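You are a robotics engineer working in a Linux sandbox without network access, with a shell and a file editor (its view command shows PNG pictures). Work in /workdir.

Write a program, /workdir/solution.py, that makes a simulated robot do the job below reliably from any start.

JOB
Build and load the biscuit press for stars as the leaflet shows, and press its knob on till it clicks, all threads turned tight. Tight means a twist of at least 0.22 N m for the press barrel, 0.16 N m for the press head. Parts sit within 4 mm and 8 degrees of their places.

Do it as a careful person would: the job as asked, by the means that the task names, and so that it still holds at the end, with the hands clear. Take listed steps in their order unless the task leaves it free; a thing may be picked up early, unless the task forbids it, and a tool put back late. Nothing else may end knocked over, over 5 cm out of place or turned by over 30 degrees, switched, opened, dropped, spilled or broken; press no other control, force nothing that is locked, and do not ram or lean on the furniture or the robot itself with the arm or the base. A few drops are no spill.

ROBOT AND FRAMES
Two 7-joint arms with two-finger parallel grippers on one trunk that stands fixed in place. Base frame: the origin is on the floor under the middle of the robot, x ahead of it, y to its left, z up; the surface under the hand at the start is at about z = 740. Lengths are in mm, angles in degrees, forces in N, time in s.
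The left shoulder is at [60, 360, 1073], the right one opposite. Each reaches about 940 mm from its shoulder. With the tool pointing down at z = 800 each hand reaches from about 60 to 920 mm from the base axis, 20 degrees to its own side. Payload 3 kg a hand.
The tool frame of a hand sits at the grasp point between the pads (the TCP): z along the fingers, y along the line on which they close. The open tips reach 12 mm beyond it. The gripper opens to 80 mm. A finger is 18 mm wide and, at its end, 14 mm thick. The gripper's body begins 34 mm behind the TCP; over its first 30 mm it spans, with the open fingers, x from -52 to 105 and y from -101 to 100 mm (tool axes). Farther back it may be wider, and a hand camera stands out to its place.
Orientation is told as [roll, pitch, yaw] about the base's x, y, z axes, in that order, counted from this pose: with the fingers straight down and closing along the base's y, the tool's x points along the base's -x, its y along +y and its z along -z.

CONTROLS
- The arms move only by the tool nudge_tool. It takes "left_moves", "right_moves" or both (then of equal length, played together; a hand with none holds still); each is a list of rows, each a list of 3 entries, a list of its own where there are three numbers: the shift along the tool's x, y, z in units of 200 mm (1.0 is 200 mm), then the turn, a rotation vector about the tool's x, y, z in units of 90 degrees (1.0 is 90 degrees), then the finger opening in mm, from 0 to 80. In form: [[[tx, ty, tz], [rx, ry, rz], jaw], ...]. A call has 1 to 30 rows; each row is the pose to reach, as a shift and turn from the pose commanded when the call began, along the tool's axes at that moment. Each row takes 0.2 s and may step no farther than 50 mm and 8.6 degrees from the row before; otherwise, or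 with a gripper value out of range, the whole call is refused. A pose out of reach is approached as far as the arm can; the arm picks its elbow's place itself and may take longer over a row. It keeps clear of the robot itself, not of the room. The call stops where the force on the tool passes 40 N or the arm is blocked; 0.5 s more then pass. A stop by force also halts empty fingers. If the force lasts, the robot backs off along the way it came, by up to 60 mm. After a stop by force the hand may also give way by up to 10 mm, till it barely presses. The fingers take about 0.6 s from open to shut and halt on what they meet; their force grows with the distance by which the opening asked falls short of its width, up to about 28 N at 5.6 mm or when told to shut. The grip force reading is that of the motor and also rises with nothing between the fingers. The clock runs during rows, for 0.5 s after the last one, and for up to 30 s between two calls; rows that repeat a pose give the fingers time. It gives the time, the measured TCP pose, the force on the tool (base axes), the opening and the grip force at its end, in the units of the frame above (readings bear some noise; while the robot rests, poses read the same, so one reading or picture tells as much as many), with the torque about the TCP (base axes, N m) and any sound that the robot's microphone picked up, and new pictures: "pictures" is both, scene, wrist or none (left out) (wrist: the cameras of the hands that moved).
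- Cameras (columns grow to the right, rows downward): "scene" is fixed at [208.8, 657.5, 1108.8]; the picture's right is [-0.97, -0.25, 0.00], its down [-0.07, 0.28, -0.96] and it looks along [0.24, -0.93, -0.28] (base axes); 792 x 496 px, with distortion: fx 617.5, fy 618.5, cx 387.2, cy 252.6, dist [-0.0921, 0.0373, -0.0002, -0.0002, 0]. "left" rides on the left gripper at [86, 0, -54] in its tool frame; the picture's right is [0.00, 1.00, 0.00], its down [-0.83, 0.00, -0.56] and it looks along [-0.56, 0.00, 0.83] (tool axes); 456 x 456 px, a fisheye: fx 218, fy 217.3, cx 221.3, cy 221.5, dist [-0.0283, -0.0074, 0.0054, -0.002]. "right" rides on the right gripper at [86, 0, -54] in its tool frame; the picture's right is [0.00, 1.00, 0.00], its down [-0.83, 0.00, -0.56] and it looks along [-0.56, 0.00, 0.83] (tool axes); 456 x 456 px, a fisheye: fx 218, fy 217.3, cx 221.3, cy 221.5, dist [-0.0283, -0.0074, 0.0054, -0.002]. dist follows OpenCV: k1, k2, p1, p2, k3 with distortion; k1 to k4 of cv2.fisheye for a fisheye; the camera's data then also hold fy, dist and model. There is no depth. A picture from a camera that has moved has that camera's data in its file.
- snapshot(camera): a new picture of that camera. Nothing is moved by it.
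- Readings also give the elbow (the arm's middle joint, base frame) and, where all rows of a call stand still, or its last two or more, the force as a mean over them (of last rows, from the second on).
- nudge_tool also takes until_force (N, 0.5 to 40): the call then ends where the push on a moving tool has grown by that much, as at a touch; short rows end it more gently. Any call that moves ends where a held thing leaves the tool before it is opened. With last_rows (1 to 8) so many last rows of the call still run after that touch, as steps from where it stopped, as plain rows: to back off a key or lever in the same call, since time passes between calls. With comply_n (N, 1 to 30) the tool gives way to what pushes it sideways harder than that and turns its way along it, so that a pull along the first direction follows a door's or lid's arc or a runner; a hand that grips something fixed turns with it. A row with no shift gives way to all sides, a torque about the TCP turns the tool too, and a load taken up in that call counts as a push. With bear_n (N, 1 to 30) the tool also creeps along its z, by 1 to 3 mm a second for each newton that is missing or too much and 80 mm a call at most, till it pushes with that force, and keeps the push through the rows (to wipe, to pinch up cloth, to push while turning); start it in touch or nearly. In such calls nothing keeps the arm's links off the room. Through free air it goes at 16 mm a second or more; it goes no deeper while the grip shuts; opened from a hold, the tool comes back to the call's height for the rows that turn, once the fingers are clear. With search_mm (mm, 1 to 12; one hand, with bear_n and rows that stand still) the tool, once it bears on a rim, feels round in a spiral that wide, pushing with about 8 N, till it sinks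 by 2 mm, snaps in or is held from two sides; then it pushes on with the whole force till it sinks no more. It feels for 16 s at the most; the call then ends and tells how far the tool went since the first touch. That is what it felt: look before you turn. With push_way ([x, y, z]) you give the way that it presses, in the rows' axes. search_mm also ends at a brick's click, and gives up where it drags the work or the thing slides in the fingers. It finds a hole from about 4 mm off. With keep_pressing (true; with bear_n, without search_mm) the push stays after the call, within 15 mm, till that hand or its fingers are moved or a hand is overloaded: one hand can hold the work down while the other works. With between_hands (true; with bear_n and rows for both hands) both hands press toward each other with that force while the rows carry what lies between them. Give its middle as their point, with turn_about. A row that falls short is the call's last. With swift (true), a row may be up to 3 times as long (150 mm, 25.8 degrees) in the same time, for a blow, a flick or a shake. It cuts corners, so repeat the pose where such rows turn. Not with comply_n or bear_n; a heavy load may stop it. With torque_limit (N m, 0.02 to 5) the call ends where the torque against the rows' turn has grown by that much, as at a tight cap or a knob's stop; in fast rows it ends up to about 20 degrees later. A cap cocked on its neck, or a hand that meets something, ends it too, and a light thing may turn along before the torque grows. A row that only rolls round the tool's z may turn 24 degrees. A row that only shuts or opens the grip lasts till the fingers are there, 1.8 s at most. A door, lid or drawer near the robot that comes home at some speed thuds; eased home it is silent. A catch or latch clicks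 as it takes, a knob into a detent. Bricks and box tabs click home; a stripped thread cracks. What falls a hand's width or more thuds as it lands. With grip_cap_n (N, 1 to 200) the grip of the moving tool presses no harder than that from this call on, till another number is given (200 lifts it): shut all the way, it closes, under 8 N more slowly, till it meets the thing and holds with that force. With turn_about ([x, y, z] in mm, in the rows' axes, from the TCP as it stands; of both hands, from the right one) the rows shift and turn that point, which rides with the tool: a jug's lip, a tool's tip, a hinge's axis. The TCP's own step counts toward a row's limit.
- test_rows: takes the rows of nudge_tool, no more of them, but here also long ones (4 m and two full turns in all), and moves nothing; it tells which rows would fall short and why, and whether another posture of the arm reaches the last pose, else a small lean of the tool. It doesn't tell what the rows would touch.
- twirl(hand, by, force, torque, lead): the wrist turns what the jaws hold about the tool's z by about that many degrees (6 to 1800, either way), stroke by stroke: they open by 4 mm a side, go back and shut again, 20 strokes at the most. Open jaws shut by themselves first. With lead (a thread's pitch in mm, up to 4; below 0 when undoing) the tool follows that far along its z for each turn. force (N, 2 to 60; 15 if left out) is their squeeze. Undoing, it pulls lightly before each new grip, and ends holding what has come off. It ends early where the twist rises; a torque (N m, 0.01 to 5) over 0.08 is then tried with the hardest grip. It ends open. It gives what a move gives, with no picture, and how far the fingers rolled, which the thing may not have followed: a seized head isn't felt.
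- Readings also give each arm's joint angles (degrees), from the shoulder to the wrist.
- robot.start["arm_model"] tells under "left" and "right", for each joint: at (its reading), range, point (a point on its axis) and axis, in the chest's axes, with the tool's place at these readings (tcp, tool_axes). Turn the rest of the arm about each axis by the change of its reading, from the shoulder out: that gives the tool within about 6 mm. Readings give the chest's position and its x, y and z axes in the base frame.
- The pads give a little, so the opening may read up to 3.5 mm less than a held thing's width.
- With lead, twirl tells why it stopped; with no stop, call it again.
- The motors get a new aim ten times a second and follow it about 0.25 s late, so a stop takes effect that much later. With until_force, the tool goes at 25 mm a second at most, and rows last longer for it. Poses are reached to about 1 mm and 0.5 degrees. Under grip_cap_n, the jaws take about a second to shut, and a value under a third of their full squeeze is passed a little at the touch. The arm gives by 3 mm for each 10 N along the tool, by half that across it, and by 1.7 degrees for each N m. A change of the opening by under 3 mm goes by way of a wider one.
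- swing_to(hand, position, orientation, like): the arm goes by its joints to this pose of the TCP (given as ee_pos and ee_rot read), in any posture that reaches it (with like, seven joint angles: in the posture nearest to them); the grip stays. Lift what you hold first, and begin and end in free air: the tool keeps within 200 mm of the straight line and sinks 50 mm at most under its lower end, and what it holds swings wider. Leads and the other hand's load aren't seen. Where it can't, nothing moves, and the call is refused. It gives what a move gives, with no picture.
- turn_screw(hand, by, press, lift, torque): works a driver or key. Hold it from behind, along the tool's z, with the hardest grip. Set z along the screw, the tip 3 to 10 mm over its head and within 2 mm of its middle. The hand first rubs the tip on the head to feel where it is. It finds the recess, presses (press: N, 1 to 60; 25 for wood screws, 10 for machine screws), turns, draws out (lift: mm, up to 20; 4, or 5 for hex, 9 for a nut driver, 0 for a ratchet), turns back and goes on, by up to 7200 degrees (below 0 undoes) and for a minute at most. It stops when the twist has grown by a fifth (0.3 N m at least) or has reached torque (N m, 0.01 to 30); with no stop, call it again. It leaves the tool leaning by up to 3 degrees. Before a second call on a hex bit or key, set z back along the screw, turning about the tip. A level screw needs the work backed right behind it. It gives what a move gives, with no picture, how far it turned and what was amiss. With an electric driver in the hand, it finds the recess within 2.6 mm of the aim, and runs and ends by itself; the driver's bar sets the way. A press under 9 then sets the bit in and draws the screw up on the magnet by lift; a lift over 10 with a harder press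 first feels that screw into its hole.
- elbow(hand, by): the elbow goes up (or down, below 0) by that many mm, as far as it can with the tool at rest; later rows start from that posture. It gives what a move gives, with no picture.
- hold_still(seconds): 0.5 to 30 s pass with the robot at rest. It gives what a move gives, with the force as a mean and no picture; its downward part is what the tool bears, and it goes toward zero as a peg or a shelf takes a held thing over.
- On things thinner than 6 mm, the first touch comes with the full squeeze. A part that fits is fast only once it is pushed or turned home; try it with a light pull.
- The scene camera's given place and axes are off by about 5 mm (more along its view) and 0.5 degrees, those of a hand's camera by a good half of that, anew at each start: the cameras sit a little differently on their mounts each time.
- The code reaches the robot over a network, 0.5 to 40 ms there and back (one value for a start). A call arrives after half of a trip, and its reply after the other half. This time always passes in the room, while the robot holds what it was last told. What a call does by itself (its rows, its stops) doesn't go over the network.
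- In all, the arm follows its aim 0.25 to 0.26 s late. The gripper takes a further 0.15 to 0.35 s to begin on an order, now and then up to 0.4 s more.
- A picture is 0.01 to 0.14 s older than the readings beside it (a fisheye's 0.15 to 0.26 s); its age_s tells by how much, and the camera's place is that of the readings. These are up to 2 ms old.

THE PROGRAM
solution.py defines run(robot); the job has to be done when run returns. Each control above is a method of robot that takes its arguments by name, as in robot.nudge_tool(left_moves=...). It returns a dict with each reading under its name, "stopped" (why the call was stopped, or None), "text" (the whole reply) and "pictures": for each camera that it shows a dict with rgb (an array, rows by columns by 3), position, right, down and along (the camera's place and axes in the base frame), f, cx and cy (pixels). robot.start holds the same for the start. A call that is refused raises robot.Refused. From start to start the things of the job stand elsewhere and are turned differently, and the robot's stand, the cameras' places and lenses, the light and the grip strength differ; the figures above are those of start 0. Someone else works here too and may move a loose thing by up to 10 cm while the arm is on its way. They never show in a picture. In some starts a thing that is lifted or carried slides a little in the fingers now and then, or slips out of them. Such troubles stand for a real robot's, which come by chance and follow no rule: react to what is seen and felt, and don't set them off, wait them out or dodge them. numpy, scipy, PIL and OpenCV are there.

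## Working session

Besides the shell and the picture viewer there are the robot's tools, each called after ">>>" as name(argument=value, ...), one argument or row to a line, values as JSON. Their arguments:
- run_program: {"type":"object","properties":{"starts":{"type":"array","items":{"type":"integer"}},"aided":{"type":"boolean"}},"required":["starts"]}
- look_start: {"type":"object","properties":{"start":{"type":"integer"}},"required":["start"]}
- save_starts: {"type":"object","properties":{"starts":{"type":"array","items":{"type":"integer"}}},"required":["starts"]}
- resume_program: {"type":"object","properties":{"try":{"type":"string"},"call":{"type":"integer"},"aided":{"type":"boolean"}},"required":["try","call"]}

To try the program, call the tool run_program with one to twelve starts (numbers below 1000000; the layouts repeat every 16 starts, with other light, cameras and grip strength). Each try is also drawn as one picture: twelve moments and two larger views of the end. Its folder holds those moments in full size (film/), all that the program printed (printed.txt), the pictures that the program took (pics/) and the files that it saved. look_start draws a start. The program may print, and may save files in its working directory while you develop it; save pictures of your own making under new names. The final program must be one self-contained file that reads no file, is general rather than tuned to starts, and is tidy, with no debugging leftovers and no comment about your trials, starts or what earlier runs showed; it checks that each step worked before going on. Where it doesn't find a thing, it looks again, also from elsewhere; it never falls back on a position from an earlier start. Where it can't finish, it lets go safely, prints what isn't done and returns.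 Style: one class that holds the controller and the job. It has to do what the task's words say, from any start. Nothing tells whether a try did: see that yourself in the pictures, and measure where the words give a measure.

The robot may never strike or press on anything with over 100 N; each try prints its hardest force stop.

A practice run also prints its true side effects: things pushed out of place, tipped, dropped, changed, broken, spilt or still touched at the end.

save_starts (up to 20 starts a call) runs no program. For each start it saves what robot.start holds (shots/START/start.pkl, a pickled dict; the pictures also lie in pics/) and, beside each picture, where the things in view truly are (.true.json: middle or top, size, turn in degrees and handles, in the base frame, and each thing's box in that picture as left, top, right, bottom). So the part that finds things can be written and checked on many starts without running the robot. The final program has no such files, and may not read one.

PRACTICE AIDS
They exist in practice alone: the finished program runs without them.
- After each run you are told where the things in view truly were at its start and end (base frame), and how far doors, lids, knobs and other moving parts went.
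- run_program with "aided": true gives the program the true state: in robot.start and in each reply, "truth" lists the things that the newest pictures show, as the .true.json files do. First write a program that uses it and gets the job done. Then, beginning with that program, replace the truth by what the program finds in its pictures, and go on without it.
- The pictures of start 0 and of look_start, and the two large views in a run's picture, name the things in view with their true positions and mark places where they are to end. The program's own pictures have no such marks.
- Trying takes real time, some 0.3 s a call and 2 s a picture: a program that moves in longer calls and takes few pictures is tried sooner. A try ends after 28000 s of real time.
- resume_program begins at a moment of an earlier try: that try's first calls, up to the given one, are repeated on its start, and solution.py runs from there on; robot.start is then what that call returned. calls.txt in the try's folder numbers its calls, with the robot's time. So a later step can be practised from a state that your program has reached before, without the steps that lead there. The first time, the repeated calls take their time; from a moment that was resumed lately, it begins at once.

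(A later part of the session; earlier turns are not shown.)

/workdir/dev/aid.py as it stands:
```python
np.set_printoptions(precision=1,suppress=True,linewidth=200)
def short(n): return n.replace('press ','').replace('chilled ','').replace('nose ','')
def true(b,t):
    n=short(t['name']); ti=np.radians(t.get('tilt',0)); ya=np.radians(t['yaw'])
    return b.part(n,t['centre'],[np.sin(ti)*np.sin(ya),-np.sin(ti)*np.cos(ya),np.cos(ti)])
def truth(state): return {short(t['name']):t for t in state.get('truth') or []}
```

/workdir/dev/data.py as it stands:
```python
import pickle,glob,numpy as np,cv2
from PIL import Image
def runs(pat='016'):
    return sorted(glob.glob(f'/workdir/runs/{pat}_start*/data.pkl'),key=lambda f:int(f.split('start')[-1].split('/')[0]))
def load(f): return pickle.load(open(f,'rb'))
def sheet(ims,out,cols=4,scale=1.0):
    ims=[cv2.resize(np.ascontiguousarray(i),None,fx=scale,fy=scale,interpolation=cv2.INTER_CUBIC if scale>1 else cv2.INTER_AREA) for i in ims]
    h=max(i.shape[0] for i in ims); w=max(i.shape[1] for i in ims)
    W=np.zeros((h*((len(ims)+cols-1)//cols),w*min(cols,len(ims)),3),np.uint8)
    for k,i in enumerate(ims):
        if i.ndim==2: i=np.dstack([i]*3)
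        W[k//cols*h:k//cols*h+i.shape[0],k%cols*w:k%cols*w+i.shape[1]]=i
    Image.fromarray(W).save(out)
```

```bash
cd /workdir; cat src/20_vis.py src/22_find.py
```

```text
    # ------------------------------------------------------------ pictures

    def read_picture(self, hand, picture, position, axes, width):
        """A view: the picture, its camera, each pixel's share of each hue and the pixels free of the hand."""
        rgb = cv2.GaussianBlur(picture['rgb'].astype(np.float32), (0, 0), 0.6)
        log = np.log(rgb + 4)
        hue, light = np.dstack([log[..., 0] - log[..., 1], log[..., 1] - log[..., 2]]), log.mean(2)
        view = Record(hand=hand, picture=picture, rgb=rgb, position=position, axes=axes)
        self.place_camera(view)
        view.free = self.free_pixels(view, width)
        if hand not in self.wood:
            seen = hue[(view.free > 0) & (hue[..., 0] > 0.05) & (light > 3.3)]
            self.wood[hand] = np.array([np.median(seen[:, 0]), np.percentile(seen[:, 1], 75)])
            for _ in range(5):
                self.wood[hand] = np.median(seen[np.linalg.norm(seen - self.wood[hand], axis=1) < 0.08], 0)
        far = np.array([((hue - np.float32(self.wood[hand] + own)) ** 2).sum(-1) for own in HUES.values()])
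        share = np.exp((far.min(0) - far) / 0.025)
        hues = dict(zip(HUES, share / share.sum(0)))
        ground = (far[:2].min(0) < 0.008) & (view.free > 0)
        usual = np.median(light[ground if ground.sum() > 300 else view.free > 0])
        dark = np.clip((usual - light - 0.4) / 0.25, 0, 1)
        hues.update(dark=hues['pale'] * dark, pale=hues['pale'] * (1 - dark), ground=ground)
        view.hues = {name: np.uint8(255 * share) for name, share in hues.items()}
        return view

    def place_camera(self, view):
        """Correct the given camera pose by what is known of the camera's seat on its mount."""
        given = np.array([view.picture[key] for key in ('right', 'down', 'along')], float).T
        view.eye = np.array(view.picture['position'], float) + given @ self.mount[view.hand][:3]
        view.frame = given @ self.turn(self.mount[view.hand][3:])

    @staticmethod
    def project(view, points):
        """The pixels at which a fisheye sees some points."""
        q, lens = (points - view.eye) @ view.frame, view.picture
        radius = np.maximum(np.hypot(q[..., 0], q[..., 1]), 1e-9)
        off = np.minimum(np.arctan2(radius, q[..., 2]), 1.5)
        scale = off * np.polyval([*lens['dist'][::-1], 1], off * off) / radius
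        return np.stack([lens['f'] * q[..., 0] * scale + lens['cx'], lens['fy'] * q[..., 1] * scale + lens['cy']], -1)

    @staticmethod
    def sample(image, pixels):
        grid = pixels.reshape(len(pixels), -1, 2).astype(np.float32)
        return cv2.remap(image, grid, None, cv2.INTER_LINEAR).reshape(pixels.shape[:-1] + image.shape[2:])

    def mask(self, view, solids):
        """1 where a picture is clear of some solids, else 0."""
        hidden = np.zeros(view.rgb.shape[:2], np.uint8)
        for solid in solids:
            pixels = self.project(view, self.surface_points([solid], 30))
            cv2.fillConvexPoly(hidden, cv2.convexHull(pixels.round().astype(np.int32)), 1)
        return 1 - cv2.dilate(hidden, np.ones((7, 7))).astype(np.float32)

    def free_pixels(self, view, width):
        """1 where a picture shows the room, 0 where it shows the hand or lies outside the lens's circle."""
        free = self.mask(view, self.placed(self.finger_solids(width), view.position, view.axes))
        rows, columns = np.indices(free.shape)
        palm = self.project(view, view.position + np.linspace([19, -130, -33], [19, 130, -33], 27) @ view.axes.T)
        inside = np.hypot(columns - view.picture['cx'], rows - view.picture['cy']) < len(free) / 2 - 12
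        return free * inside * (rows < np.interp(columns, *palm.T) - 4)

    def finger_solids(self, width):
        return [self.box([-thick, side * (width / 2 + inner), back], [thick, side * (width / 2 + outer), front])
                for side in (-1, 1)
                for thick, inner, outer, back, front in ((9, 0, 14, -10, 12), (10, 2, 21, -20, -8),
                                                         (11, 6, 28, -36, -18))]

    def outline(self, part, eye, spacing):
        """Points on the edges that a part shows to a camera, their outward normals, and which are on its contour."""
        shape, foot = SHAPES[part.name], self.along(part, 0)
        near = self.unit(np.cross(np.cross(part.axis, eye - foot) + 1e-6, part.axis))
        frame = np.array([near, np.cross(part.axis, near), part.axis])
        eye = frame @ (eye - foot)
        marks = []  # azimuth, radius, height, the end it is on, rounding, piece
        for index, (radius, bottom, top, edge) in enumerate(shape.pieces):
            radius, bottom, top = radius - edge, bottom + edge, top - edge
            graze = np.arccos(radius / max(eye[0], radius))
            round_ = np.linspace(-np.pi, np.pi, int(6.3 * radius / spacing) + 4, endpoint=False)
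            for height, end in ((bottom, -1), (top, 1)):
                shown = (np.abs(round_) > graze) == (end * (eye[2] - height) > 0)
                marks += [(azimuth, radius, height, end, edge, index) for azimuth in round_[shown]]
            count = int((top - bottom) * eye[0] / np.linalg.norm(eye) / spacing) if graze else 0
            marks += [(way * graze, radius, height, 0, edge, index)
                      for way in (-1, 1) for height in np.linspace(bottom, top, count + 2)[1:-1]]
        for radius, height, end in shape.rims:
            if end * (eye[2] - height) >= 0:
                round_ = np.linspace(-np.pi, np.pi, int(6.3 * radius / spacing) + 4, endpoint=False)
                marks += [(azimuth, radius, height, 1e-3, 0, -1) for azimuth in round_]
        azimuth, radius, height, end, edge, piece = np.array(marks).T
        out = np.stack([np.cos(azimuth), np.sin(azimuth), 0 * azimuth], 1)
        points = radius[:, None] * out + height[:, None] * UP
        ray = self.unit(points - eye)
        normals = self.unit(np.cross(np.where(end[:, None] == 0, UP, np.cross(UP, out)), ray))
        normals *= np.sign(np.sum(normals * (out + end[:, None] * UP), 1, keepdims=True))
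        points += edge[:, None] * normals
        shown = np.ones(len(points), bool)
        for index, (radius, bottom, top, edge) in enumerate(shape.pieces if len(shape.pieces) > 1 else ()):
            levels = np.linspace(bottom + edge / 2, top - edge / 2, int(top - bottom) // 3 + 2)
            slope = ray[:, :2] / np.copysign(np.maximum(np.abs(ray[:, 2:]), 0.1), ray[:, 2:])
            passing = points[:, None, :2] + slope[:, None] * (levels - points[:, 2:])[..., None]
            shown &= (piece == index) | (piece < 0) | (np.linalg.norm(passing, axis=-1).min(1) > radius + 0.5)
        return foot + points[shown] @ frame, normals[shown] @ frame, piece[shown] >= 0

    @staticmethod
    def evidence(view, hues):
        """How much each pixel looks like one of some hues, from 0 to 1."""
        return sum(view.hues[hue] for hue in hues) * np.float32(1 / 255)

    def edges(self, part, view, reach):
        """Outline points and normals, the shift in mm to the picture's edge within reach pixels, and a weight."""
        points, normals, contour = self.outline(part, view.eye, 2.0)
        pixel = np.linalg.norm(points - view.eye, axis=1) / view.picture['f']
        steps = np.arange(-reach - 3, reach + 3.1, 0.5)
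        pixels = self.project(view, points[:, None] + normals[:, None] * (pixel[:, None] * steps)[..., None])
        rgb, like = self.sample(view.rgb, pixels), self.sample(self.evidence(view, SHAPES[part.name].hues), pixels)
        own = self.unit((rgb * like[..., None] ** 2).sum((0, 1)))
        change = (rgb[:, 2:] - rgb[:, :-2])[:, 4:-4] / np.sqrt(rgb.mean((1, 2)) + 10)[:, None, None]
        slope = np.linalg.norm(change - 0.85 * (change @ own)[..., None] * own, axis=-1)
        contrast = np.clip(like[:, :-10] + like[:, 2:-8] - like[:, 8:-2] - like[:, 10:], 0, 2) / 2
        liking = np.sqrt(slope) * (0.2 + contrast) * np.exp(-0.5 * (steps[5:-5] / reach) ** 2)
        peak = (slope[:, 1:-1] >= slope[:, :-2]) & (slope[:, 1:-1] > slope[:, 2:])
        best, rows = (liking[:, 1:-1] * peak).argmax(1) + 1, np.arange(len(points))
        before, top, after = (slope[rows, best + k] for k in (-1, 0, 1))
        shift = steps[5:-5][best] + 0.25 * np.clip((after - before) / np.maximum(2 * top - before - after, 1e-6), -1, 1)
        seen = self.sample(view.free, pixels[:, len(steps) // 2]) > 0.99
        weight = peak.any(1) * np.clip(top / 0.5, 0, 1) * np.where(contour, 0.2 + 0.8 * contrast[rows, best], 1)
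        return Record(points=points[seen], normals=normals[seen], shift=(shift * pixel)[seen],
                      pixel=pixel[seen], weight=weight[seen])

    @staticmethod
    def leverage(edge, pivot, frame):
        """How far edge points move along their normals for a shift along, and a turn about, a frame's axes."""
        return np.c_[edge.normals @ frame, np.radians(np.cross(edge.points - pivot, edge.normals)) @ frame]

    def equations(self, parts, views, frame, reach, mounts):
        """For each edge point: how parts and mounts move it, how many pixels it is off, its weight and its part."""
        blocks = []
        for (index, part), view in product(enumerate(parts), views):
            edge = self.edges(part, view, reach)
            rows = np.zeros((len(edge.shift), len(parts) + 2, 6))
            rows[:, index] = self.leverage(edge, part.centre, frame)
            if mounts:
                rows[:, len(parts) + list(HANDS).index(view.hand)] = -self.leverage(edge, view.eye, view.frame)
            rows = rows.reshape(len(rows), 6 * len(parts) + 12) / edge.pixel[:, None]
            blocks.append((rows, edge.shift / edge.pixel, edge.weight, np.full(len(rows), index)))
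        return [np.concatenate(block) for block in zip(*blocks)]

    def fit(self, parts, views, play, lean, frame=np.eye(3), reaches=(6, 4, 3, 2, 2), mounts=False):
        """Move parts (and, if asked, the camera mounts) till their outlines lie on the pictures' edges.

        play and lean tell how far they may shift along the frame's axes and tilt about them.
        Each part that is returned has a match, from 0 to 1.
        """
        first, parts = parts, [self.part(part.name, part.centre, part.axis) for part in parts]
        leeway = [np.r_[np.ones(3) * play, np.ones(3) * lean]] * len(parts) + [MOUNT_PLAY] * 2
        stiff = np.concatenate(leeway) ** -2.0
        for reach in reaches:
            rows, shifts, weights, owners = self.equations(parts, views, frame, reach, mounts)
            gone = [np.r_[(new.centre - old.centre) @ frame, self.swing(old.axis, new.axis) @ frame]
                    for old, new in zip(first, parts)]
            gone, step = np.concatenate([*gone, *self.mount.values()]), np.zeros(len(stiff))
            for scale in (reach / 2, reach / 3, reach / 4):
                trusted = rows.T * weights / (1 + ((shifts - rows @ step) / scale) ** 2) ** 2
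                step = np.linalg.solve(trusted @ rows + np.diag(stiff), trusted @ shifts - stiff * gone)
            support, steps = weights * np.exp(-((shifts - rows @ step) / 0.8) ** 2), step.reshape(-1, 6)
            for index, part in enumerate(parts):
                part.centre = part.centre + frame @ steps[index, :3]
                part.axis = self.turn(frame @ steps[index, 3:]) @ part.axis
                part.match = support[owners == index].sum() / (np.sum(owners == index) + 10)
            if mounts:
                self.mount = {hand: self.mount[hand] + change for hand, change in zip(HANDS, steps[-2:])}
                for view in views:
                    self.place_camera(view)
        return parts
    # ------------------------------------------------------------ finding things

    def chart(self, views, hues, height, grid=GRID, hidden=()):
        """The share of some hues over a level plane, near views counting most and hidden solids not at all."""
        points = np.dstack([grid, np.full(grid.shape[:2], height)]).astype(np.float32)
        total, weights = 0, 1e-3
        for view in views:
            pixels, image = self.project(view, points), self.evidence(view, hues) * self.mask(view, hidden)
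            weight = self.sample(view.free, pixels) * (300 / np.linalg.norm(points - view.eye, axis=-1)) ** 2
            total, weights = total + weight * self.sample(image, pixels), weights + weight
        return total / weights

    def patches(self, views, hue, height, least_area):
        """The cells of each large patch of a hue on a level plane, the largest first."""
        labels, count = ndimage.label(ndimage.binary_opening(self.chart(views, [hue], height) > 0.6, np.ones((3, 3))))
        patches = sorted((GRID[labels == label + 1] for label in range(count)), key=len, reverse=True)
        return [patch for patch in patches if len(patch) * CELL ** 2 > least_area]

    def map_room(self, views):
        """Find the table with the walls along it, the boards and the leaflet."""
        table = np.concatenate(self.patches(views, 'ground', TABLE, 2e4))
        self.table = low, high = np.percentile(table, [0.05, 99.95], axis=0)
        walls = [self.box([-2000, -2000, 0], [2000, low[1], 3000]), self.box([high[0], -2000, 0], [3000, 2000, 3000])]
        self.boards = []
        for patch in self.patches(views, 'teal', BOARD, 1e4):
            centre, size, yaw = cv2.minAreaRect(patch.astype(np.float32))
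            half = np.array(size) / 2 + CELL
            self.boards.append(self.box([*-half, TABLE], [*half, BOARD], self.turn(yaw * UP), [*centre, 0]))
        self.leaflet = self.find_leaflet(views)
        self.room[1:] = walls + self.boards + self.leaflet

    def find_leaflet(self, views):
        """The leaflet's solids, found by the strip of paper at its foot."""
        paper, found = self.chart(views, ['pale', 'dark'], TABLE), []
        cells = np.stack(np.meshgrid(*[np.arange(-70, 71) * CELL] * 2, [0], indexing='ij'), -1)[:, :, 0]
        for yaw in range(-30, 31, 2):
            deep, wide, _ = np.moveaxis(cells @ self.turn(yaw * UP), -1, 0)
            inside = (np.abs(deep - 15) < 15) & (np.abs(wide) < LEAFLET.width / 2)
            around = ~inside & (np.abs(deep) < 30) & (np.abs(wide) < LEAFLET.width / 2 + 30)
            score = cv2.filter2D(paper, -1, inside / inside.sum() - around / around.sum())
            score[((GRID < self.table[0]) | (GRID > self.table[1] - [100, 0])).any(-1)] = 0
            found.append((score.max(), yaw, GRID.reshape(-1, 2)[score.argmax()]))
        score, yaw, foot = max(found, key=lambda entry: entry[0])
        frame, foot, side = self.turn(yaw * UP), np.array([*foot, TABLE]), LEAFLET.width / 2 + 5
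        page = self.box([-2, -side, 0], [12, side, LEAFLET.length], frame @ self.turn([0, LEAFLET.lean, 0]), foot)
        return [page, self.box([0, -side, 0], [220, side, 3], frame, foot)] if score > 0.4 else []

    def on_axis(self, part, within=20):
        """Whether a part is on, in or over the press."""
        return self.base in self.parts and np.linalg.norm((part.centre - self.parts[self.base].centre)[:2]) < within

    def together(self, name):
        """The names of a part and, if it is the press's foot, of all that is on or in it."""
        if name != self.base or name not in self.parts:
            return [name]
        return [part.name for part in self.parts.values() if self.on_axis(part)]

    def rivals(self, name, flat=True):
        """The solids of all the other parts, with or without the flat ones, on which a part may lie."""
        own = self.together(name)
        return [solid for part in self.parts.values() if part.name not in own and (flat or 'disc' not in part.name)
                for solid in self.solids(part)]

    def taken(self, name, points):
        """Which points are too near other things to belong to a part. A disc may lie on or against another part."""
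        crowded = self.distance(self.rivals(name, flat=False), points) < (-6 if 'disc' in name else 6)
        return crowded | (self.distance(self.leaflet, points) < 10)

    def seeds(self, name, views, near):
        """Places on the table where the pictures show a spot of the part's colour."""
        wanted = ((GRID > self.table[0] + [10, 40]) & (GRID < self.table[1] - 40)).all(-1)
        if near is not None:
            wanted &= np.linalg.norm(GRID - near[:2], axis=-1) < 160
        if not wanted.any():
            return []
        window = ndimage.find_objects(ndimage.binary_dilation(wanted, iterations=12).astype(int))[0]
        grid, radius = GRID[window], max(piece[0] for piece in SHAPES[name].pieces)
        points = np.dstack([grid, np.full(grid.shape[:2], TABLE + 15)])
        chart = self.chart(views, SHAPES[name].hues, TABLE + 18, grid, self.leaflet)
        unwanted = ~wanted[window] | self.taken(name, points) | (self.distance(self.leaflet, points) < 20)
        chart[unwanted] = 0
        disc = cv2.getStructuringElement(cv2.MORPH_ELLIPSE, (2 * int(radius / CELL) + 1,) * 2)
        chart = cv2.filter2D(chart, -1, disc / disc.sum()) - 0.7 * cv2.blur(chart, (25, 25))
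        peaks = (chart == ndimage.maximum_filter(chart, 13)) & (chart > 0.04) & ~unwanted
        return grid[peaks][np.argsort(-chart[peaks])][:6]

    def resting(self, name, place):
        """The ways in which a part can rest on the table at a place."""
        for tilt in SHAPES[name].tilts:
            sweep = 1 if tilt % 180 == 0 else 180 if self.two_ended(name) and tilt == 90 else 360
            for azimuth in range(0, sweep, 15 if self.length(name) > 50 else 45):
                part = self.part(name, [*place, 0], self.turn(tilt * self.level(azimuth)) @ UP)
                yield self.part(name, [*place, TABLE - self.lowest(part)], part.axis)

    def caught(self, name):
        """The ways in which a part can hang in the press's mouth after a mishap."""
        if not self.troubles or name not in CATCHES or self.base not in self.parts:
            return []
        own, height, tilts = CATCHES[name]
        pivot = self.along(self.in_press(name, height), 0)
        axes = [self.turn(tilt * self.level(azimuth)) @ UP for tilt, azimuth in product(tilts, range(0, 360, 12))]
        return [self.part(name, pivot + (self.length(name) / 2 - own) * axis, axis) for axis in axes]

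    def in_mouth(self, part):
        return any(np.linalg.norm(way.centre - part.centre) < 15 for way in self.caught(part.name))

    @staticmethod
    def two_ended(name):
        """Whether a part looks the same both ways up."""
        return len(SHAPES[name].pieces) == 1 and name != 'ring'

    def slide(self, part, views, offsets):
        """Shift a part by the offset at which its colour ends best at its outline. Returns a score and the part."""
        total, count = 0, 10
        for view in views:
            points, normals, _ = self.outline(part, view.eye, 5.0)
            points = np.concatenate([points - 2.5 * normals, points + 3.5 * normals])
            pixels = self.project(view, points)
            slopes = np.stack([self.project(view, points + axis) - pixels for axis in np.eye(3)], 1)
            pixels = pixels + (offsets @ slopes.swapaxes(0, 1).reshape(3, -1)).reshape(len(offsets), -1, 2)
            inner, outer = np.split(self.sample(self.evidence(view, SHAPES[part.name].hues), pixels), 2, 1)
            free = np.minimum(*np.split(self.sample(view.free, pixels), 2, 1))
            total, count = total + ((inner - outer) * free).sum(1), count + free.sum(1)
        best = np.argmax(total / count)
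        return (total / count)[best], self.part(part.name, part.centre + offsets[best], part.axis)

    def nearest_views(self, views, point, count):
        seeing = [view for view in views if self.sample(view.free, self.project(view, point[None]))[0] > 0.5]
        return sorted(seeing, key=lambda view: np.linalg.norm(view.eye - point))[:count]

    def weigh(self, guess, views):
        """Fit a guess to some views. Its match counts less if it floats or is sunk into something."""
        part = self.fit([guess], views, (10, 10, 5), 10, reaches=(4, 3, 2, 2))[0]
        points = self.surface_points(self.solids(part), 5)
        gap = self.distance(self.room, points).min()
        gap = min(gap, abs(self.distance(self.rivals(part.name), points).min() - 1))
        if gap < 0 or not ('disc' in part.name or self.in_mouth(part)):
            part.match *= 0.5 + 0.5 * np.exp(-(gap / 8) ** 2)
        return part

    def refine(self, part, views):
        """Tip a part this way and that as long as it matches better, since it may lean on something."""
        for _ in range(4):
            axes = self.turn(9 * self.level(np.arange(0, 360, 60))) @ UP @ self.turn(self.swing(UP, part.axis)).T
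            tipped = sorted((self.slide(self.part(part.name, part.centre, axis), views, NEARBY)
                             for axis in [part.axis, *axes]), key=lambda entry: -entry[0])
            best = max((self.weigh(guess, views) for _, guess in tipped[:3]), key=MATCH)
            if best.match < part.match + 0.04:
                break
            part = best
        return part

    def search(self, name, views, near=None):
        """The best match for a loose part in some views, or None if none is good."""
        span = np.arange(-1, 1.01, 0.1) * max(20, self.length(name) / 2.6)
        grounds = np.array([TABLE, BOARD, DISC_RACK + self.length('star disc') * ('disc' not in name)])
        around = np.array(list(product(span, span, grounds - TABLE)))
        guesses, found = [], []
        for place in self.seeds(name, views, near):
            seeing = self.nearest_views(views, np.array([*place, TABLE + 20]), 4)
            guesses += [(*self.slide(way, seeing, around), seeing) for way in self.resting(name, place) if seeing[1:]]
        for way in self.caught(name):
            seeing = self.nearest_views(views, way.centre, 4)
            guesses += [(self.slide(way, seeing, NEARBY)[0], way, seeing)] if seeing[1:] else []
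        for _, guess, seeing in sorted(guesses, key=lambda entry: -entry[0]):
            if len(found) < 10 and (not self.taken(name, guess.centre) or self.in_mouth(guess)) and all(
                    np.linalg.norm(guess.centre - old.centre) > 12 or self.angle(guess.axis, old.axis) > 20
                    for _, _, old in found):
                found.append((self.weigh(guess, seeing), seeing, guess))
        found = sorted(found, key=lambda entry: -entry[0].match)[:3]
        parts = [part if found[0][0].match > 0.55 or self.in_mouth(part) else self.refine(part, seeing)
                 for part, seeing, _ in found]
        return max((part for part in parts if part.match > 0.24), key=MATCH, default=None)
```

```bash
cd /workdir; cat dev/mk.sh dev/d1.py dev/v.py dev/s1.py; ls runs/042_start309; cat runs/042_start309/printed.txt; tail -45 runs/042_start309/calls.txt | cut -c1-220
```

```text
#!/bin/bash
# usage: mk.sh [dev scripts]  -> solution.py
cd /workdir
if [ -n "$1" ]; then cat src/[0-8]*.py > solution.py; printf '\n\n' >> solution.py; cat dev/aid.py >> solution.py; for f in "$@"; do cat dev/$f >> solution.py; done; else cat src/*.py | grep -v '# dev$' > solution.py; fi
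python3 -m py_compile solution.py
import sys,pickle,functools,traceback
CAP=1500
class Spy:
    """logs; in aided runs compares with the truth"""
    def __init__(s,robot):
        s.robot=robot; s.n=0; s.T={}; s.start=robot.start; s.Refused=robot.Refused; s.prev=None; s.keys=0
    def __getattr__(s,name):
        f=getattr(s.robot,name)
        def call(**kw):
            r=f(**kw); s.n+=1; s.T.update(truth(r)); s.last=r
            for l in r['text'].split('\n'):
                if 'heard' in l or 'left the' in l or 'slip' in l: print('   !!',s.n,l[:150])
            if name=='nudge_tool':
                for h in HANDS:
                    if h+'_moves' in kw and s.prev:
                        p,R=BiscuitPress.pose(Record(reading=lambda hh,w:np.array(s.prev[hh+'_'+w],float)),h); row=kw[h+'_moves'][-1]
                        q,Q=BiscuitPress.pose(Record(reading=lambda hh,w:np.array(r[hh+'_'+w],float)),h)
                        e=np.linalg.norm(p+R@np.array(row[0])*200-q); a=np.degrees(Rotation.from_matrix(Q.T@R@BiscuitPress.turn(np.array(row[1])*90)).magnitude())
                        if r['stopped'] and kw.get('until_force')==5: print('   !!',s.n,'met',h,'%.0f before'%e,q,r[h+'_contact_force'],r[h+'_moment'],r['stopped'][:90])
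                        if (e>8 or a>4 or r['stopped']) and not kw.keys()&{'until_force','torque_limit'}: print('   !!',s.n,'short',h,'%.0f %.0f'%(e,a),q,r[h+'_ee_rot'],r[h+'_joint angles'],str(r['stopped'])[:120])
            s.prev=r
            if r['time']>CAP: raise SystemError('dev time cap')
            return r
        return call
def err(b,p,T):
    n={'body':'ring'}.get(p.name,p.name)
    if n not in T: return '?'
    t=true(b,T[n]); c=b.along(p,12) if p.name=='body' else p.centre
    return '%s t%.0f/%.0f'%(c-t.centre,b.angle(p.axis,UP),T[n].get('tilt',0))
def instrument(robot):
    r=Spy(robot); b=BiscuitPress(r); b.D=D=[]; depth=[0]; tag=['']
    def wrap(name,after=None,before=None):
        f=getattr(b,name)
        def g(*a,**k):
            if before: print('%4d %5.0f'%(r.n,b.state['time']),name,before(*a,**k))
            old=tag[0]; tag[0]=old+'/'+name
            try: out=f(*a,**k)
            except (KeyError,IndexError,ValueError): traceback.print_exc(file=sys.stdout); raise
            finally: tag[0]=old
            if after: print('%4d %5.0f'%(r.n,b.state['time']),' ',name,after(out,*a,**k))
            return out
        setattr(b,name,g)
    look=b.look
    def spy(h):
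        v=look(h); s=b.state
        D.append(dict(tag=tag[0],n=r.n,hand=h,pic=s['pictures'][h],pos=s[h+'_ee_pos'],rot=s[h+'_ee_rot'],width=s[h+'_width'],truth=s.get('truth'),held=b.held[h] and vars(b.held[h]).copy(),mount=dict(b.mount),parts={n:vars(p).copy() for n,p in b.parts.items()})); return v
    b.look=spy
    H=lambda o:'none' if o.cost==np.inf else '%s c%.0f az%.0f slant%.0f w%.0f'%(o.hand,o.cost,o.azimuth,np.degrees(np.arctan2(o.load.axis[0],-o.load.axis[2])),o.width)
    def inhand(h):
        if not b.held[h]: return ''
        p,R=b.pose(h); return 'load '+err(b,b.moved(b.held[h],p,R),r.T)
    wrap('add',before=lambda n,*a:n.upper())
    wrap('locate',lambda o,*a:'%s %s m%.2f %s'%(o[0].name,o[0].centre,o[0].match,err(b,o[0],r.T)))
    wrap('plan_pick',lambda o,*a:H(o))
    wrap('grasp',lambda o,h,*a,**k:'%s w%.1f'%(H(h) if hasattr(h,'cost') else '',b.reading(h.hand,'width')))
    G0=[0]
    def checked(o,h):
        n=b.held[h] and b.held[h].name
        if n in r.T: G0[0]=b.relative(true(b,r.T[n]),*b.pose(h)).centre
        return inhand(h)
    wrap('check_load',checked)
    wrap('gauge',lambda o,h,*a:'load err in tool %s'%(b.held[h].centre-G0[0]))
    wrap('hover',lambda o,h:'%s press %s'%(H(o),err(b,b.parts[b.base],r.T)))
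    wrap('lower',lambda o,h,p,*a:'foot %.1f aim err %s F%s M%s'%(o-740,b.moved(b.held[h],*b.pose(h)).centre[:2]-p.centre[:2],b.reading(h,'contact_force'),np.round(b.reading(h,'moment')*100)))
    wrap('inspect',lambda o,n,*a:'%s %s press %s truth %s'%(n,o,err(b,b.parts[b.base],r.T),n in r.T and (r.T[n]['centre'],r.T[n]['tilt'])))
    wrap('stroke',lambda o,p,s,e,*a,**k:'%.0f->%.0f went %.0f z%.1f F%s Mz %.2f %.2f'%(s,e,o,b.pose('right')[0][2],b.reading('right','contact_force'),b.reading('right','moment')[2],b.reading('left','moment')[2]))
    wrap('tighten',lambda o,*a:'turned %.0f'%o)
    wrap('workplace',lambda o:o.centre)
    for n in ('take_stock','screw_barrel','screw_head','set_down','hand_over','rearrange','survey','press_home'): wrap(n,before=lambda *a,**k:'')
    return b
def guarded(b,job):
    out=sys.stdout; sys.stdout=log=open('log.txt','w',buffering=1); end='DONE'
    try: job()
    except Exception: end=' | '.join(l.strip() for l in traceback.format_exc().split('\n') if l.startswith(('  File','Look','Runt')) and ', in g' not in l or 'Error' in l).replace('File "solution.py", ','')
    finally:
        print(end); log.close(); sys.stdout=out; pickle.dump(b.D,open('data.pkl','wb'))
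        print(end[-300:]); print(''.join(l[:90].rstrip()+'\n' for l in open('log.txt') if l.startswith(('Trying','Giving','Not done')))[:400])
def run(robot):
    b=instrument(robot)
    guarded(b,b.work)
"""v.py run start  n1 n2 ... : list views or draw them"""
from off import *
R=G['Record']
def get(run,st): return load(f'/workdir/runs/{run}_start{st}/data.pkl')
def restore(D,d):
    b=new(); b.mount=d['mount']
    for h in ('left','right'): view(b,[e for e in D if e['hand']==h][0])
    b.parts={n:R(**p) for n,p in d['parts'].items()}
    return b
def V(b,d):
    v=view(b,d)
    if d['held']:
        v.held=b.moved(R(**d['held']),v.position,v.axes); v.load=R(**vars(v)); v.free=v.free*b.mask(v,b.solids(v.held))
    return v
if __name__=='__main__':
    D=get(*sys.argv[1:3])
    if len(sys.argv)==3: print(' '.join('%d:%s%s'%(d['n'],d['tag'].split('/')[-1],d['hand'][0].upper()) for d in D))
    else:
        ims=[]
        for a in sys.argv[3:]:
            n,*name=a.split(':'); d=[d for d in D if d['n']==int(n)][0]; b=restore(D,d); v=V(b,d)
            if not name: ims.append(np.clip(v.picture['rgb']*1.3,0,255).astype(np.uint8)); continue
            size=int(name[1]) if len(name)>1 else 152; name=name[0].replace('_',' ')
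            if name=='held': ims.append(draw(b,v.load,[v.held],size=size,scale=456//size))
            else: ims.append(draw(b,v,[b.parts[name[1:]] if name[0]=='@' else true(b,v.truth[name])],size=size,scale=456//size))
        sheet(ims,'/tmp/o.png',3)
from v import *
def scene(run,st,n,_c={}):
    if (run,st) not in _c:
        _c.clear(); D=get(run,st); b=new(); b.map_room([view(b,d) for d in D[:8]]); _c[run,st]=D,b
    D,b=_c[run,st]; d=[d for d in D if d['n']==n][0]; b.mount=d['mount']
    b.parts={k:R(**p) for k,p in d['parts'].items()}
    if 'body' in b.parts: b.base='body'
    else: b.base='ring'
    return D,b
if __name__=='__main__':
  for run,st,ns,name in (('033',5,(402,404),'head'),('033',5,(449,451),'head'),('033',7,(348,350),'piston'),('033',7,(381,383),'piston')):
    D,b=scene(run,st,ns[0]); vs=[V(b,d) for d in D if d['n'] in ns]
    f=b.fit
    def fit(parts,*a,**k):
        o=f(parts,*a,**k); g,p=parts[0],o[0]
        print('  guess',g.centre,g.axis*10,'->',p.centre,p.axis*10,'t%.0f m%.2f'%(b.angle(p.axis,UP),p.match),'gap %.1f'%b.distance(b.room,b.surface_points(b.solids(p),5)).min()); return o
    b.fit=fit
    print(name,vs[0].truth[name]['centre'],vs[0].truth[name]['tilt']); t=time.time()
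    p=b.search(name,vs,b.parts[name].centre); print(p.centre,p.match,time.time()-t); del b.fit
calls.txt
film
film.png
pics
printed.txt
solution.py
Trying again: the right arm was stopped in row 6 (right hand): the force on the tool passed its limit at 40 N (the readings are from after the stop); the commanded pose is now the measured one
Trying again: the right arm was stopped in row 5 (right hand): the force on the tool passed its limit at 42 N (the readings are from after the stop); the commanded pose is now the measured one
Trying again: the right arm was stopped in row 7 (right hand): the force on the tool passed its limit at 45 N (the readings are from after the stop); the commanded pose is now the measured one
Trying again: the right arm was stopped in row 12 (right hand): the force on the tool passed its limit at 42 N (the readings are from after the stop); the commanded pose is now the measured one
Trying again: the right arm was stopped in row 9 (right hand): the force on the tool passed its limit at 54 N (the readings are from after the stop); the commanded pose is now the measured one
Trying again: the knob slipped out of the fingers
Giving up: the body is nowhere to be seen
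Not done: put the knob on
561 1045.4 s nudge_tool
562 1046.9 s nudge_tool
563 1049.0 s nudge_tool
564 1049.7 s nudge_tool
565 1052.2 s nudge_tool
566 1053.6 s nudge_tool
567 1055.9 s nudge_tool
568 1056.6 s nudge_tool
569 1068.7 s nudge_tool
570 1069.5 s nudge_tool
571 1071.2 s nudge_tool
572 1072.0 s nudge_tool
573 1076.2 s nudge_tool
574 1076.9 s nudge_tool
575 1078.6 s nudge_tool
576 1079.3 s nudge_tool
577 1084.5 s nudge_tool
578 1086.4 s nudge_tool
579 1087.2 s nudge_tool
580 1089.4 s nudge_tool
581 1090.1 s nudge_tool
582 1092.6 s nudge_tool
583 1093.3 s nudge_tool
584 1095.5 s nudge_tool
585 1096.2 s nudge_tool
586 1099.3 s nudge_tool
587 1100.0 s nudge_tool
588 1101.5 s nudge_tool
589 1102.5 s nudge_tool
590 1103.3 s elbow
591 1104.0 s nudge_tool
592 1105.4 s nudge_tool
593 1106.9 s nudge_tool
594 1107.6 s nudge_tool
595 1110.0 s nudge_tool
596 1110.7 s nudge_tool
597 1113.0 s nudge_tool
598 1113.7 s nudge_tool
599 1126.9 s nudge_tool
600 1127.6 s nudge_tool
601 1129.4 s nudge_tool
602 1130.1 s nudge_tool
603 1134.1 s nudge_tool
604 1135.7 s nudge_tool
605 1138.0 s nudge_tool
```

```bash
cd /workdir; dev/mk.sh d1.py
```

```text
(no output)
```

>>> run_program(
  starts=[304,307,309],
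  aided=true,
)

```text
start 304: the program ran to its end; ended at 252 s after 133 calls; force stops 0; side effects: none; picture: runs/043_start304/film.png
truly, at the start (base frame, mm): nose ring middle [560.0, -15.0, 752.0], turned -135.0 degrees; star disc middle [389.0, 113.0, 761.0], turned 89.0 degrees; chilled green dough middle [353.0, -66.0, 760.0], turned -157.0 degrees; chilled pink dough middle [566.0, -98.0, 760.0], turned 84.0 degrees; press piston middle [427.0, -403.0, 798.0], turned -54.0 degrees; press barrel middle [628.0, -392.0, 795.0], turned -143.0 degrees; press head middle [441.0, -196.0, 753.0], turned -172.0 degrees; press knob middle [601.0, -174.0, 755.0], turned -96.0 degrees; cross disc middle [479.0, 112.0, 761.0], turned 89.0 degrees; parts board middle [480.0, -335.0, 745.0], turned -90.0 degrees; disc board middle [480.0, 154.0, 749.0], turned -91.0 degrees; bar disc middle [569.0, 111.0, 761.0], turned 89.0 degrees
truly, at the end (base frame, mm): nose ring middle [560.0, -15.0, 752.0], turned -135.0 degrees; star disc middle [389.0, 113.0, 761.0], turned 89.0 degrees; chilled green dough middle [353.0, -66.0, 760.0], turned -157.0 degrees; chilled pink dough middle [566.0, -98.0, 760.0], turned 84.0 degrees; press piston middle [427.0, -403.0, 798.0], turned -54.0 degrees; press barrel middle [628.0, -392.0, 795.0], turned -143.0 degrees; press head middle [441.0, -196.0, 753.0], turned -172.0 degrees; press knob middle [601.0, -174.0, 755.0], turned -96.0 degrees; parts board middle [480.0, -335.0, 745.0], turned -90.0 degrees; press leaflet middle [775.0, -92.0, 873.0], turned -91.0 degrees
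DONE
Giving up: the pink dough is nowhere to be seen
Not done: look the table over, put the star disc on, put the barrel on, screw the barrel t

start 307: the program ran to its end; ended at 1036 s after 559 calls; force stops 0; side effects: none; picture: runs/043_start307/film.png
truly, at the start (base frame, mm): nose ring middle [578.0, -29.0, 752.0], turned -163.0 degrees; star disc middle [391.0, 208.0, 761.0], turned 89.0 degrees; chilled green dough middle [536.0, 94.0, 760.0], turned 37.0 degrees; chilled pink dough middle [564.0, 390.0, 760.0], turned 98.0 degrees; press piston middle [417.0, -109.0, 788.0], turned 29.0 degrees; press barrel middle [598.0, -275.0, 805.0], turned 11.0 degrees; press head middle [449.0, -222.0, 763.0], turned 142.0 degrees; press knob middle [587.0, -76.0, 761.0], turned -167.0 degrees; parts board middle [488.0, -238.0, 745.0], turned -87.0 degrees; cross disc middle [481.0, 206.0, 761.0], turned 89.0 degrees; bar disc middle [571.0, 204.0, 761.0], turned 89.0 degrees; disc board middle [481.0, 248.0, 749.0], turned -91.0 degrees; press leaflet middle [767.0, 112.0, 873.0], turned -83.0 degrees
truly, at the end (base frame, mm): nose ring middle [597.0, 19.0, 752.0], turned -91.0 degrees; chilled green dough middle [595.0, 19.0, 774.0], turned -16.0 degrees; chilled pink dough middle [596.0, 20.0, 814.0], turned -5.0 degrees; press piston middle [597.0, 20.0, 882.0], turned 15.0 degrees; press barrel middle [597.0, 19.0, 809.0], turned 97.0 degrees; press head middle [597.0, 19.0, 865.0], turned 90.0 degrees; press knob middle [597.0, 20.0, 934.0], turned 166.0 degrees; parts board middle [488.0, -238.0, 745.0], turned -87.0 degrees; disc board middle [481.0, 248.0, 749.0], turned -91.0 degrees; cross disc middle [481.0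, 206.0, 761.0], turned 89.0 degrees
DONE

start 309: the program ran to its end; ended at 1162 s after 623 calls; force stops 0; side effects: none; picture: runs/043_start309/film.png
truly, at the start (base frame, mm): nose ring middle [628.0, 6.0, 752.0], turned 22.0 degrees; star disc middle [490.0, 263.0, 761.0], turned 90.0 degrees; chilled green dough middle [697.0, 127.0, 760.0], turned -55.0 degrees; chilled pink dough middle [493.0, 423.0, 760.0], turned -14.0 degrees; press piston middle [720.0, -63.0, 788.0], turned -122.0 degrees; press barrel middle [581.0, -123.0, 805.0], turned -85.0 degrees; press head middle [624.0, -304.0, 761.0], turned 173.0 degrees; press knob middle [515.0, 31.0, 755.0], turned -174.0 degrees; cross disc middle [580.0, 263.0, 761.0], turned 90.0 degrees; bar disc middle [670.0, 263.0, 761.0], turned 90.0 degrees; disc board middle [580.0, 305.0, 749.0], turned -90.0 degrees; parts board middle [580.0, -185.0, 745.0], turned -90.0 degrees; press leaflet middle [871.0, 82.0, 873.0], turned -91.0 degrees
truly, at the end (base frame, mm): nose ring middle [626.0, 7.0, 752.0], turned 97.0 degrees; chilled green dough middle [626.0, 7.0, 774.0], turned -94.0 degrees; chilled pink dough middle [626.0, 7.0, 814.0], turned -20.0 degrees; press piston middle [626.0, 6.0, 882.0], turned -102.0 degrees; press barrel middle [626.0, 7.0, 809.0], turned -4.0 degrees; press head middle [626.0, 7.0, 865.0], turned 125.0 degrees; press knob middle [626.0, 6.0, 934.0], turned -164.0 degrees; parts board middle [580.0, -185.0, 745.0], turned -90.0 degrees; disc board middle [580.0, 305.0, 749.0], turned -90.0 degrees; cross disc middle [580.0, 263.0, 761.0], turned 90.0 degrees
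DONE
Trying again: the pink dough slipped out of the fingers
```

```bash
cd /workdir; cat runs/043_start304/log.txt | cut -c1-200; cd dev; python3 v.py 043 304; cat off.py
```

```text
   0     0 take_stock 
   0     0 survey 
  45    94 survey 
  75   147 survey 
 104   197 survey 
Giving up: the pink dough is nowhere to be seen
Not done: look the table over, put the star disc on, put the barrel on, screw the barrel tight, put the green dough on, put the pink dough on, put the piston on, put the head on, screw the head tight,
DONE
3:surveyL 5:surveyL 7:surveyL 9:surveyL 13:surveyR 15:surveyR 17:surveyR 19:surveyR 23:take_stockL 26:take_stockL 29:take_stockL 32:take_stockL 35:take_stockL 39:locateL 41:locateL 43:locateL 45:locateL 48:surveyL 50:surveyL 52:surveyL 54:surveyL 59:surveyR 61:surveyR 63:surveyR 65:surveyR 69:locateL 71:locateL 73:locateL 75:locateL 78:surveyL 80:surveyL 82:surveyL 84:surveyL 88:surveyR 90:surveyR 92:surveyR 94:surveyR 98:locateL 100:locateL 102:locateL 104:locateL 107:surveyL 109:surveyL 111:surveyL 113:surveyL 118:surveyR 120:surveyR 122:surveyR 124:surveyR 128:locateL 130:locateL
import sys,glob,pickle,time,numpy as np,cv2
sys.path.insert(0,'/workdir/dev')
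from data import *
from base import ori
def build(pat='[0-8]*'):
    src=''.join(open(f).read() for f in sorted(glob.glob('/workdir/src/'+pat+'.py')))
    open('/tmp/bp_src.py','w').write(src); G={}; exec(compile(src,'/tmp/bp_src.py','exec'),G); return G
G=build(); BP=G['BiscuitPress']; UP=G['UP']; SHAPES=G['SHAPES']
def short(n): return n.replace('press ','').replace('chilled ','').replace('nose ','')
def new():
    return BP(G['Record'](start={}))
def view(b,d):
    v=b.read_picture(d['hand'],d['pic'],np.array(d['pos'],float),ori(*d['rot']),d['width']); v.tag=d['tag']; v.truth={short(t['name']):t for t in d['truth'] or []}; return v
def true(b,t):
    n=short(t['name']); ti=np.radians(t.get('tilt',0)); ya=np.radians(t['yaw'])
    return b.part(n,t['centre'],[np.sin(ti)*np.sin(ya),-np.sin(ti)*np.cos(ya),np.cos(ti)])
def draw(b,v,parts,centre=None,size=120,scale=4,gain=1.4,ed=True):
    c=b.project(v,parts[0].centre if centre is None else centre)
    M=np.array([[scale,0,(size/2-c[0])*scale],[0,scale,(size/2-c[1])*scale]])
    im=cv2.warpAffine(np.clip(v.picture['rgb']*gain*(0.6+0.4*v.free[...,None]),0,255).astype(np.uint8),M,(size*scale,size*scale),flags=cv2.INTER_CUBIC)
    for p in parts:
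        e=b.edges(p,v,2)
        if not len(e.points): continue
        for u in b.project(v,e.points)@M[:,:2].T+M[:,2]: cv2.circle(im,tuple(np.round(u).astype(int)),1,(0,255,255),-1)
        if ed:
          for u,w in zip(b.project(v,e.points+e.normals*e.shift[:,None])@M[:,:2].T+M[:,2],e.weight): cv2.circle(im,tuple(np.round(u).astype(int)),1,(int(100+155*w),0,int(255*w)),-1)
    return im
np.set_printoptions(precision=1,suppress=True,linewidth=200)
```

```bash
cd /workdir; ls runs/042_start309/pics | grep png | tr '\n' ' '; echo; ls runs/042_start307/pics | grep png | tr '\n' ' '; echo; cat runs/042_start307/printed.txt; head -c 900 runs/042_start309/pics/$(ls runs/042_start309/pics | grep json | tail -1); sed -n 470,560p runs/042_start309/calls.txt | tr '\n' ';' | sed 's/ s nudge_tool//g'
```

```text
000_left.png 000_right.png 000_scene.png 003_left.png 006_left.png 008_left.png 011_left.png 016_right.png 018_right.png 021_right.png 023_right.png 027_left.png 031_left.png 035_left.png 039_left.png 043_left.png 050_right.png 054_right.png 057_right.png 061_right.png 065_right.png 070_left.png 073_left.png 079_right.png 093_right.png 112_right.png 114_right.png 116_right.png 119_right.png 121_right.png 124_right.png 135_right.png 149_right.png 152_right.png 155_right.png 222_right.png 227_left.png 242_right.png 252_right.png 254_right.png 259_left.png 261_left.png 264_left.png 274_left.png 288_left.png 290_left.png 292_left.png 296_left.png 298_left.png 301_left.png 311_left.png 322_left.png 324_left.png 326_left.png 331_right.png 333_right.png 336_right.png 346_right.png 361_right.png 363_right.png 365_right.png 368_right.png 370_right.png 375_right.png 387_right.png 404_right.png 406_right.png 412_left.png 423_right.png 512_right.png 514_right.png 517_right.png 519_right.png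 522_right.png 529_right.png 541_right.png 543_right.png 545_right.png 547_right.png 549_right.png 552_right.png 554_right.png 557_left.png 559_left.png 561_left.png 563_left.png 568_right.png 571_right.png 573_right.png 575_right.png 594_right.png 596_right.png 598_right.png 600_right.png 604_left.png 606_left.png 608_left.png 610_left.png 615_right.png 618_right.png 620_right.png 622_right.png 624_right.png 626_right.png 628_right.png 631_right.png 634_left.png 636_left.png 638_left.png 640_left.png 646_right.png 649_right.png 651_right.png 653_right.png 655_right.png 657_right.png 
000_left.png 000_right.png 000_scene.png 003_left.png 006_left.png 008_left.png 011_left.png 016_right.png 018_right.png 021_right.png 023_right.png 027_left.png 031_left.png 035_left.png 039_left.png 043_left.png 049_right.png 053_right.png 057_right.png 061_right.png 064_right.png 072_left.png 074_left.png 080_right.png 093_right.png 112_right.png 114_right.png 116_right.png 118_right.png 121_right.png 123_right.png 136_right.png 152_right.png 154_right.png 157_right.png 159_right.png 161_right.png 165_left.png 167_left.png 169_left.png 171_left.png 176_right.png 178_right.png 180_right.png 182_right.png 185_right.png 187_right.png 189_right.png 191_right.png 195_left.png 197_left.png 199_left.png 201_left.png 206_right.png 208_right.png 210_right.png 212_right.png 214_right.png 217_right.png 219_right.png 
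Giving up: the ring is nowhere to be seen
Not done: put the barrel on, screw the barrel tight, put the green dough on, put the pink dough on, put the piston on, put the head on, screw the head tight, put the knob on
{"position": [442.7, -200.2, 930.4], "right": [-0.4832, 0.8755, 0.0028], "down": [0.7257, 0.3988, 0.5607], "along": [0.4898, 0.2729, -0.828], "f": 218.0, "cx": 221.3, "cy": 221.5, "fy": 217.3, "dist": [-0.0283, -0.0074, 0.0054, -0.002], "model": "fisheye", "age_s": 0.234}470 861.3;471 862.0;472 864.7;473 865.4;474 866.1;475 867.4;476 868.7;477 871.5;478 872.3;479 874.4;480 878.3;481 879.0;482 879.7;483 880.4;484 881.1;485 881.9;486 883.6;487 884.3;488 885.5;489 887.1;490 887.8;491 890.6;492 891.3;493 893.6;494 894.3;495 900.8;496 901.5;497 903.3;498 904.1;499 911.2;500 911.9;501 913.7;502 914.4;503 923.3;504 925.3;505 926.0;506 929.0;507 929.7;508 932.4;509 933.8;510 936.1;511 936.8;512 939.9;513 940.6;514 942.1;515 943.0;516 943.8;517 945.2;518 946.7;519 947.4;520 949.7;521 950.4;522 952.7;523 953.4;524 970.1;525 972.9;526 974.6;527 976.0;528 978.6;529 980.3;530 982.1;531 984.6;532 987.0;533 991.0;534 994.1;535 996.6;536 998.3;537 1001.3;538 1004.3;539 1005.9;540 1007.9;541 1008.6;542 1010.4;543 1011.1;544 1015.3;545 1016.0;546 1017.8;547 1018.5;548 1024.5;549 1026.5;550 1027.2;551 1030.2;552 1030.9;553 1033.9;554 1034.8;555 1037.0;556 1038.5;557 1041.6;558 1042.3;559 1043.8;560 1044.7;
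```

```bash
cd /workdir/dev; python3 v.py 043 304 23 26 29 32 35 39 41 43 45
```

```text
(no output)
```

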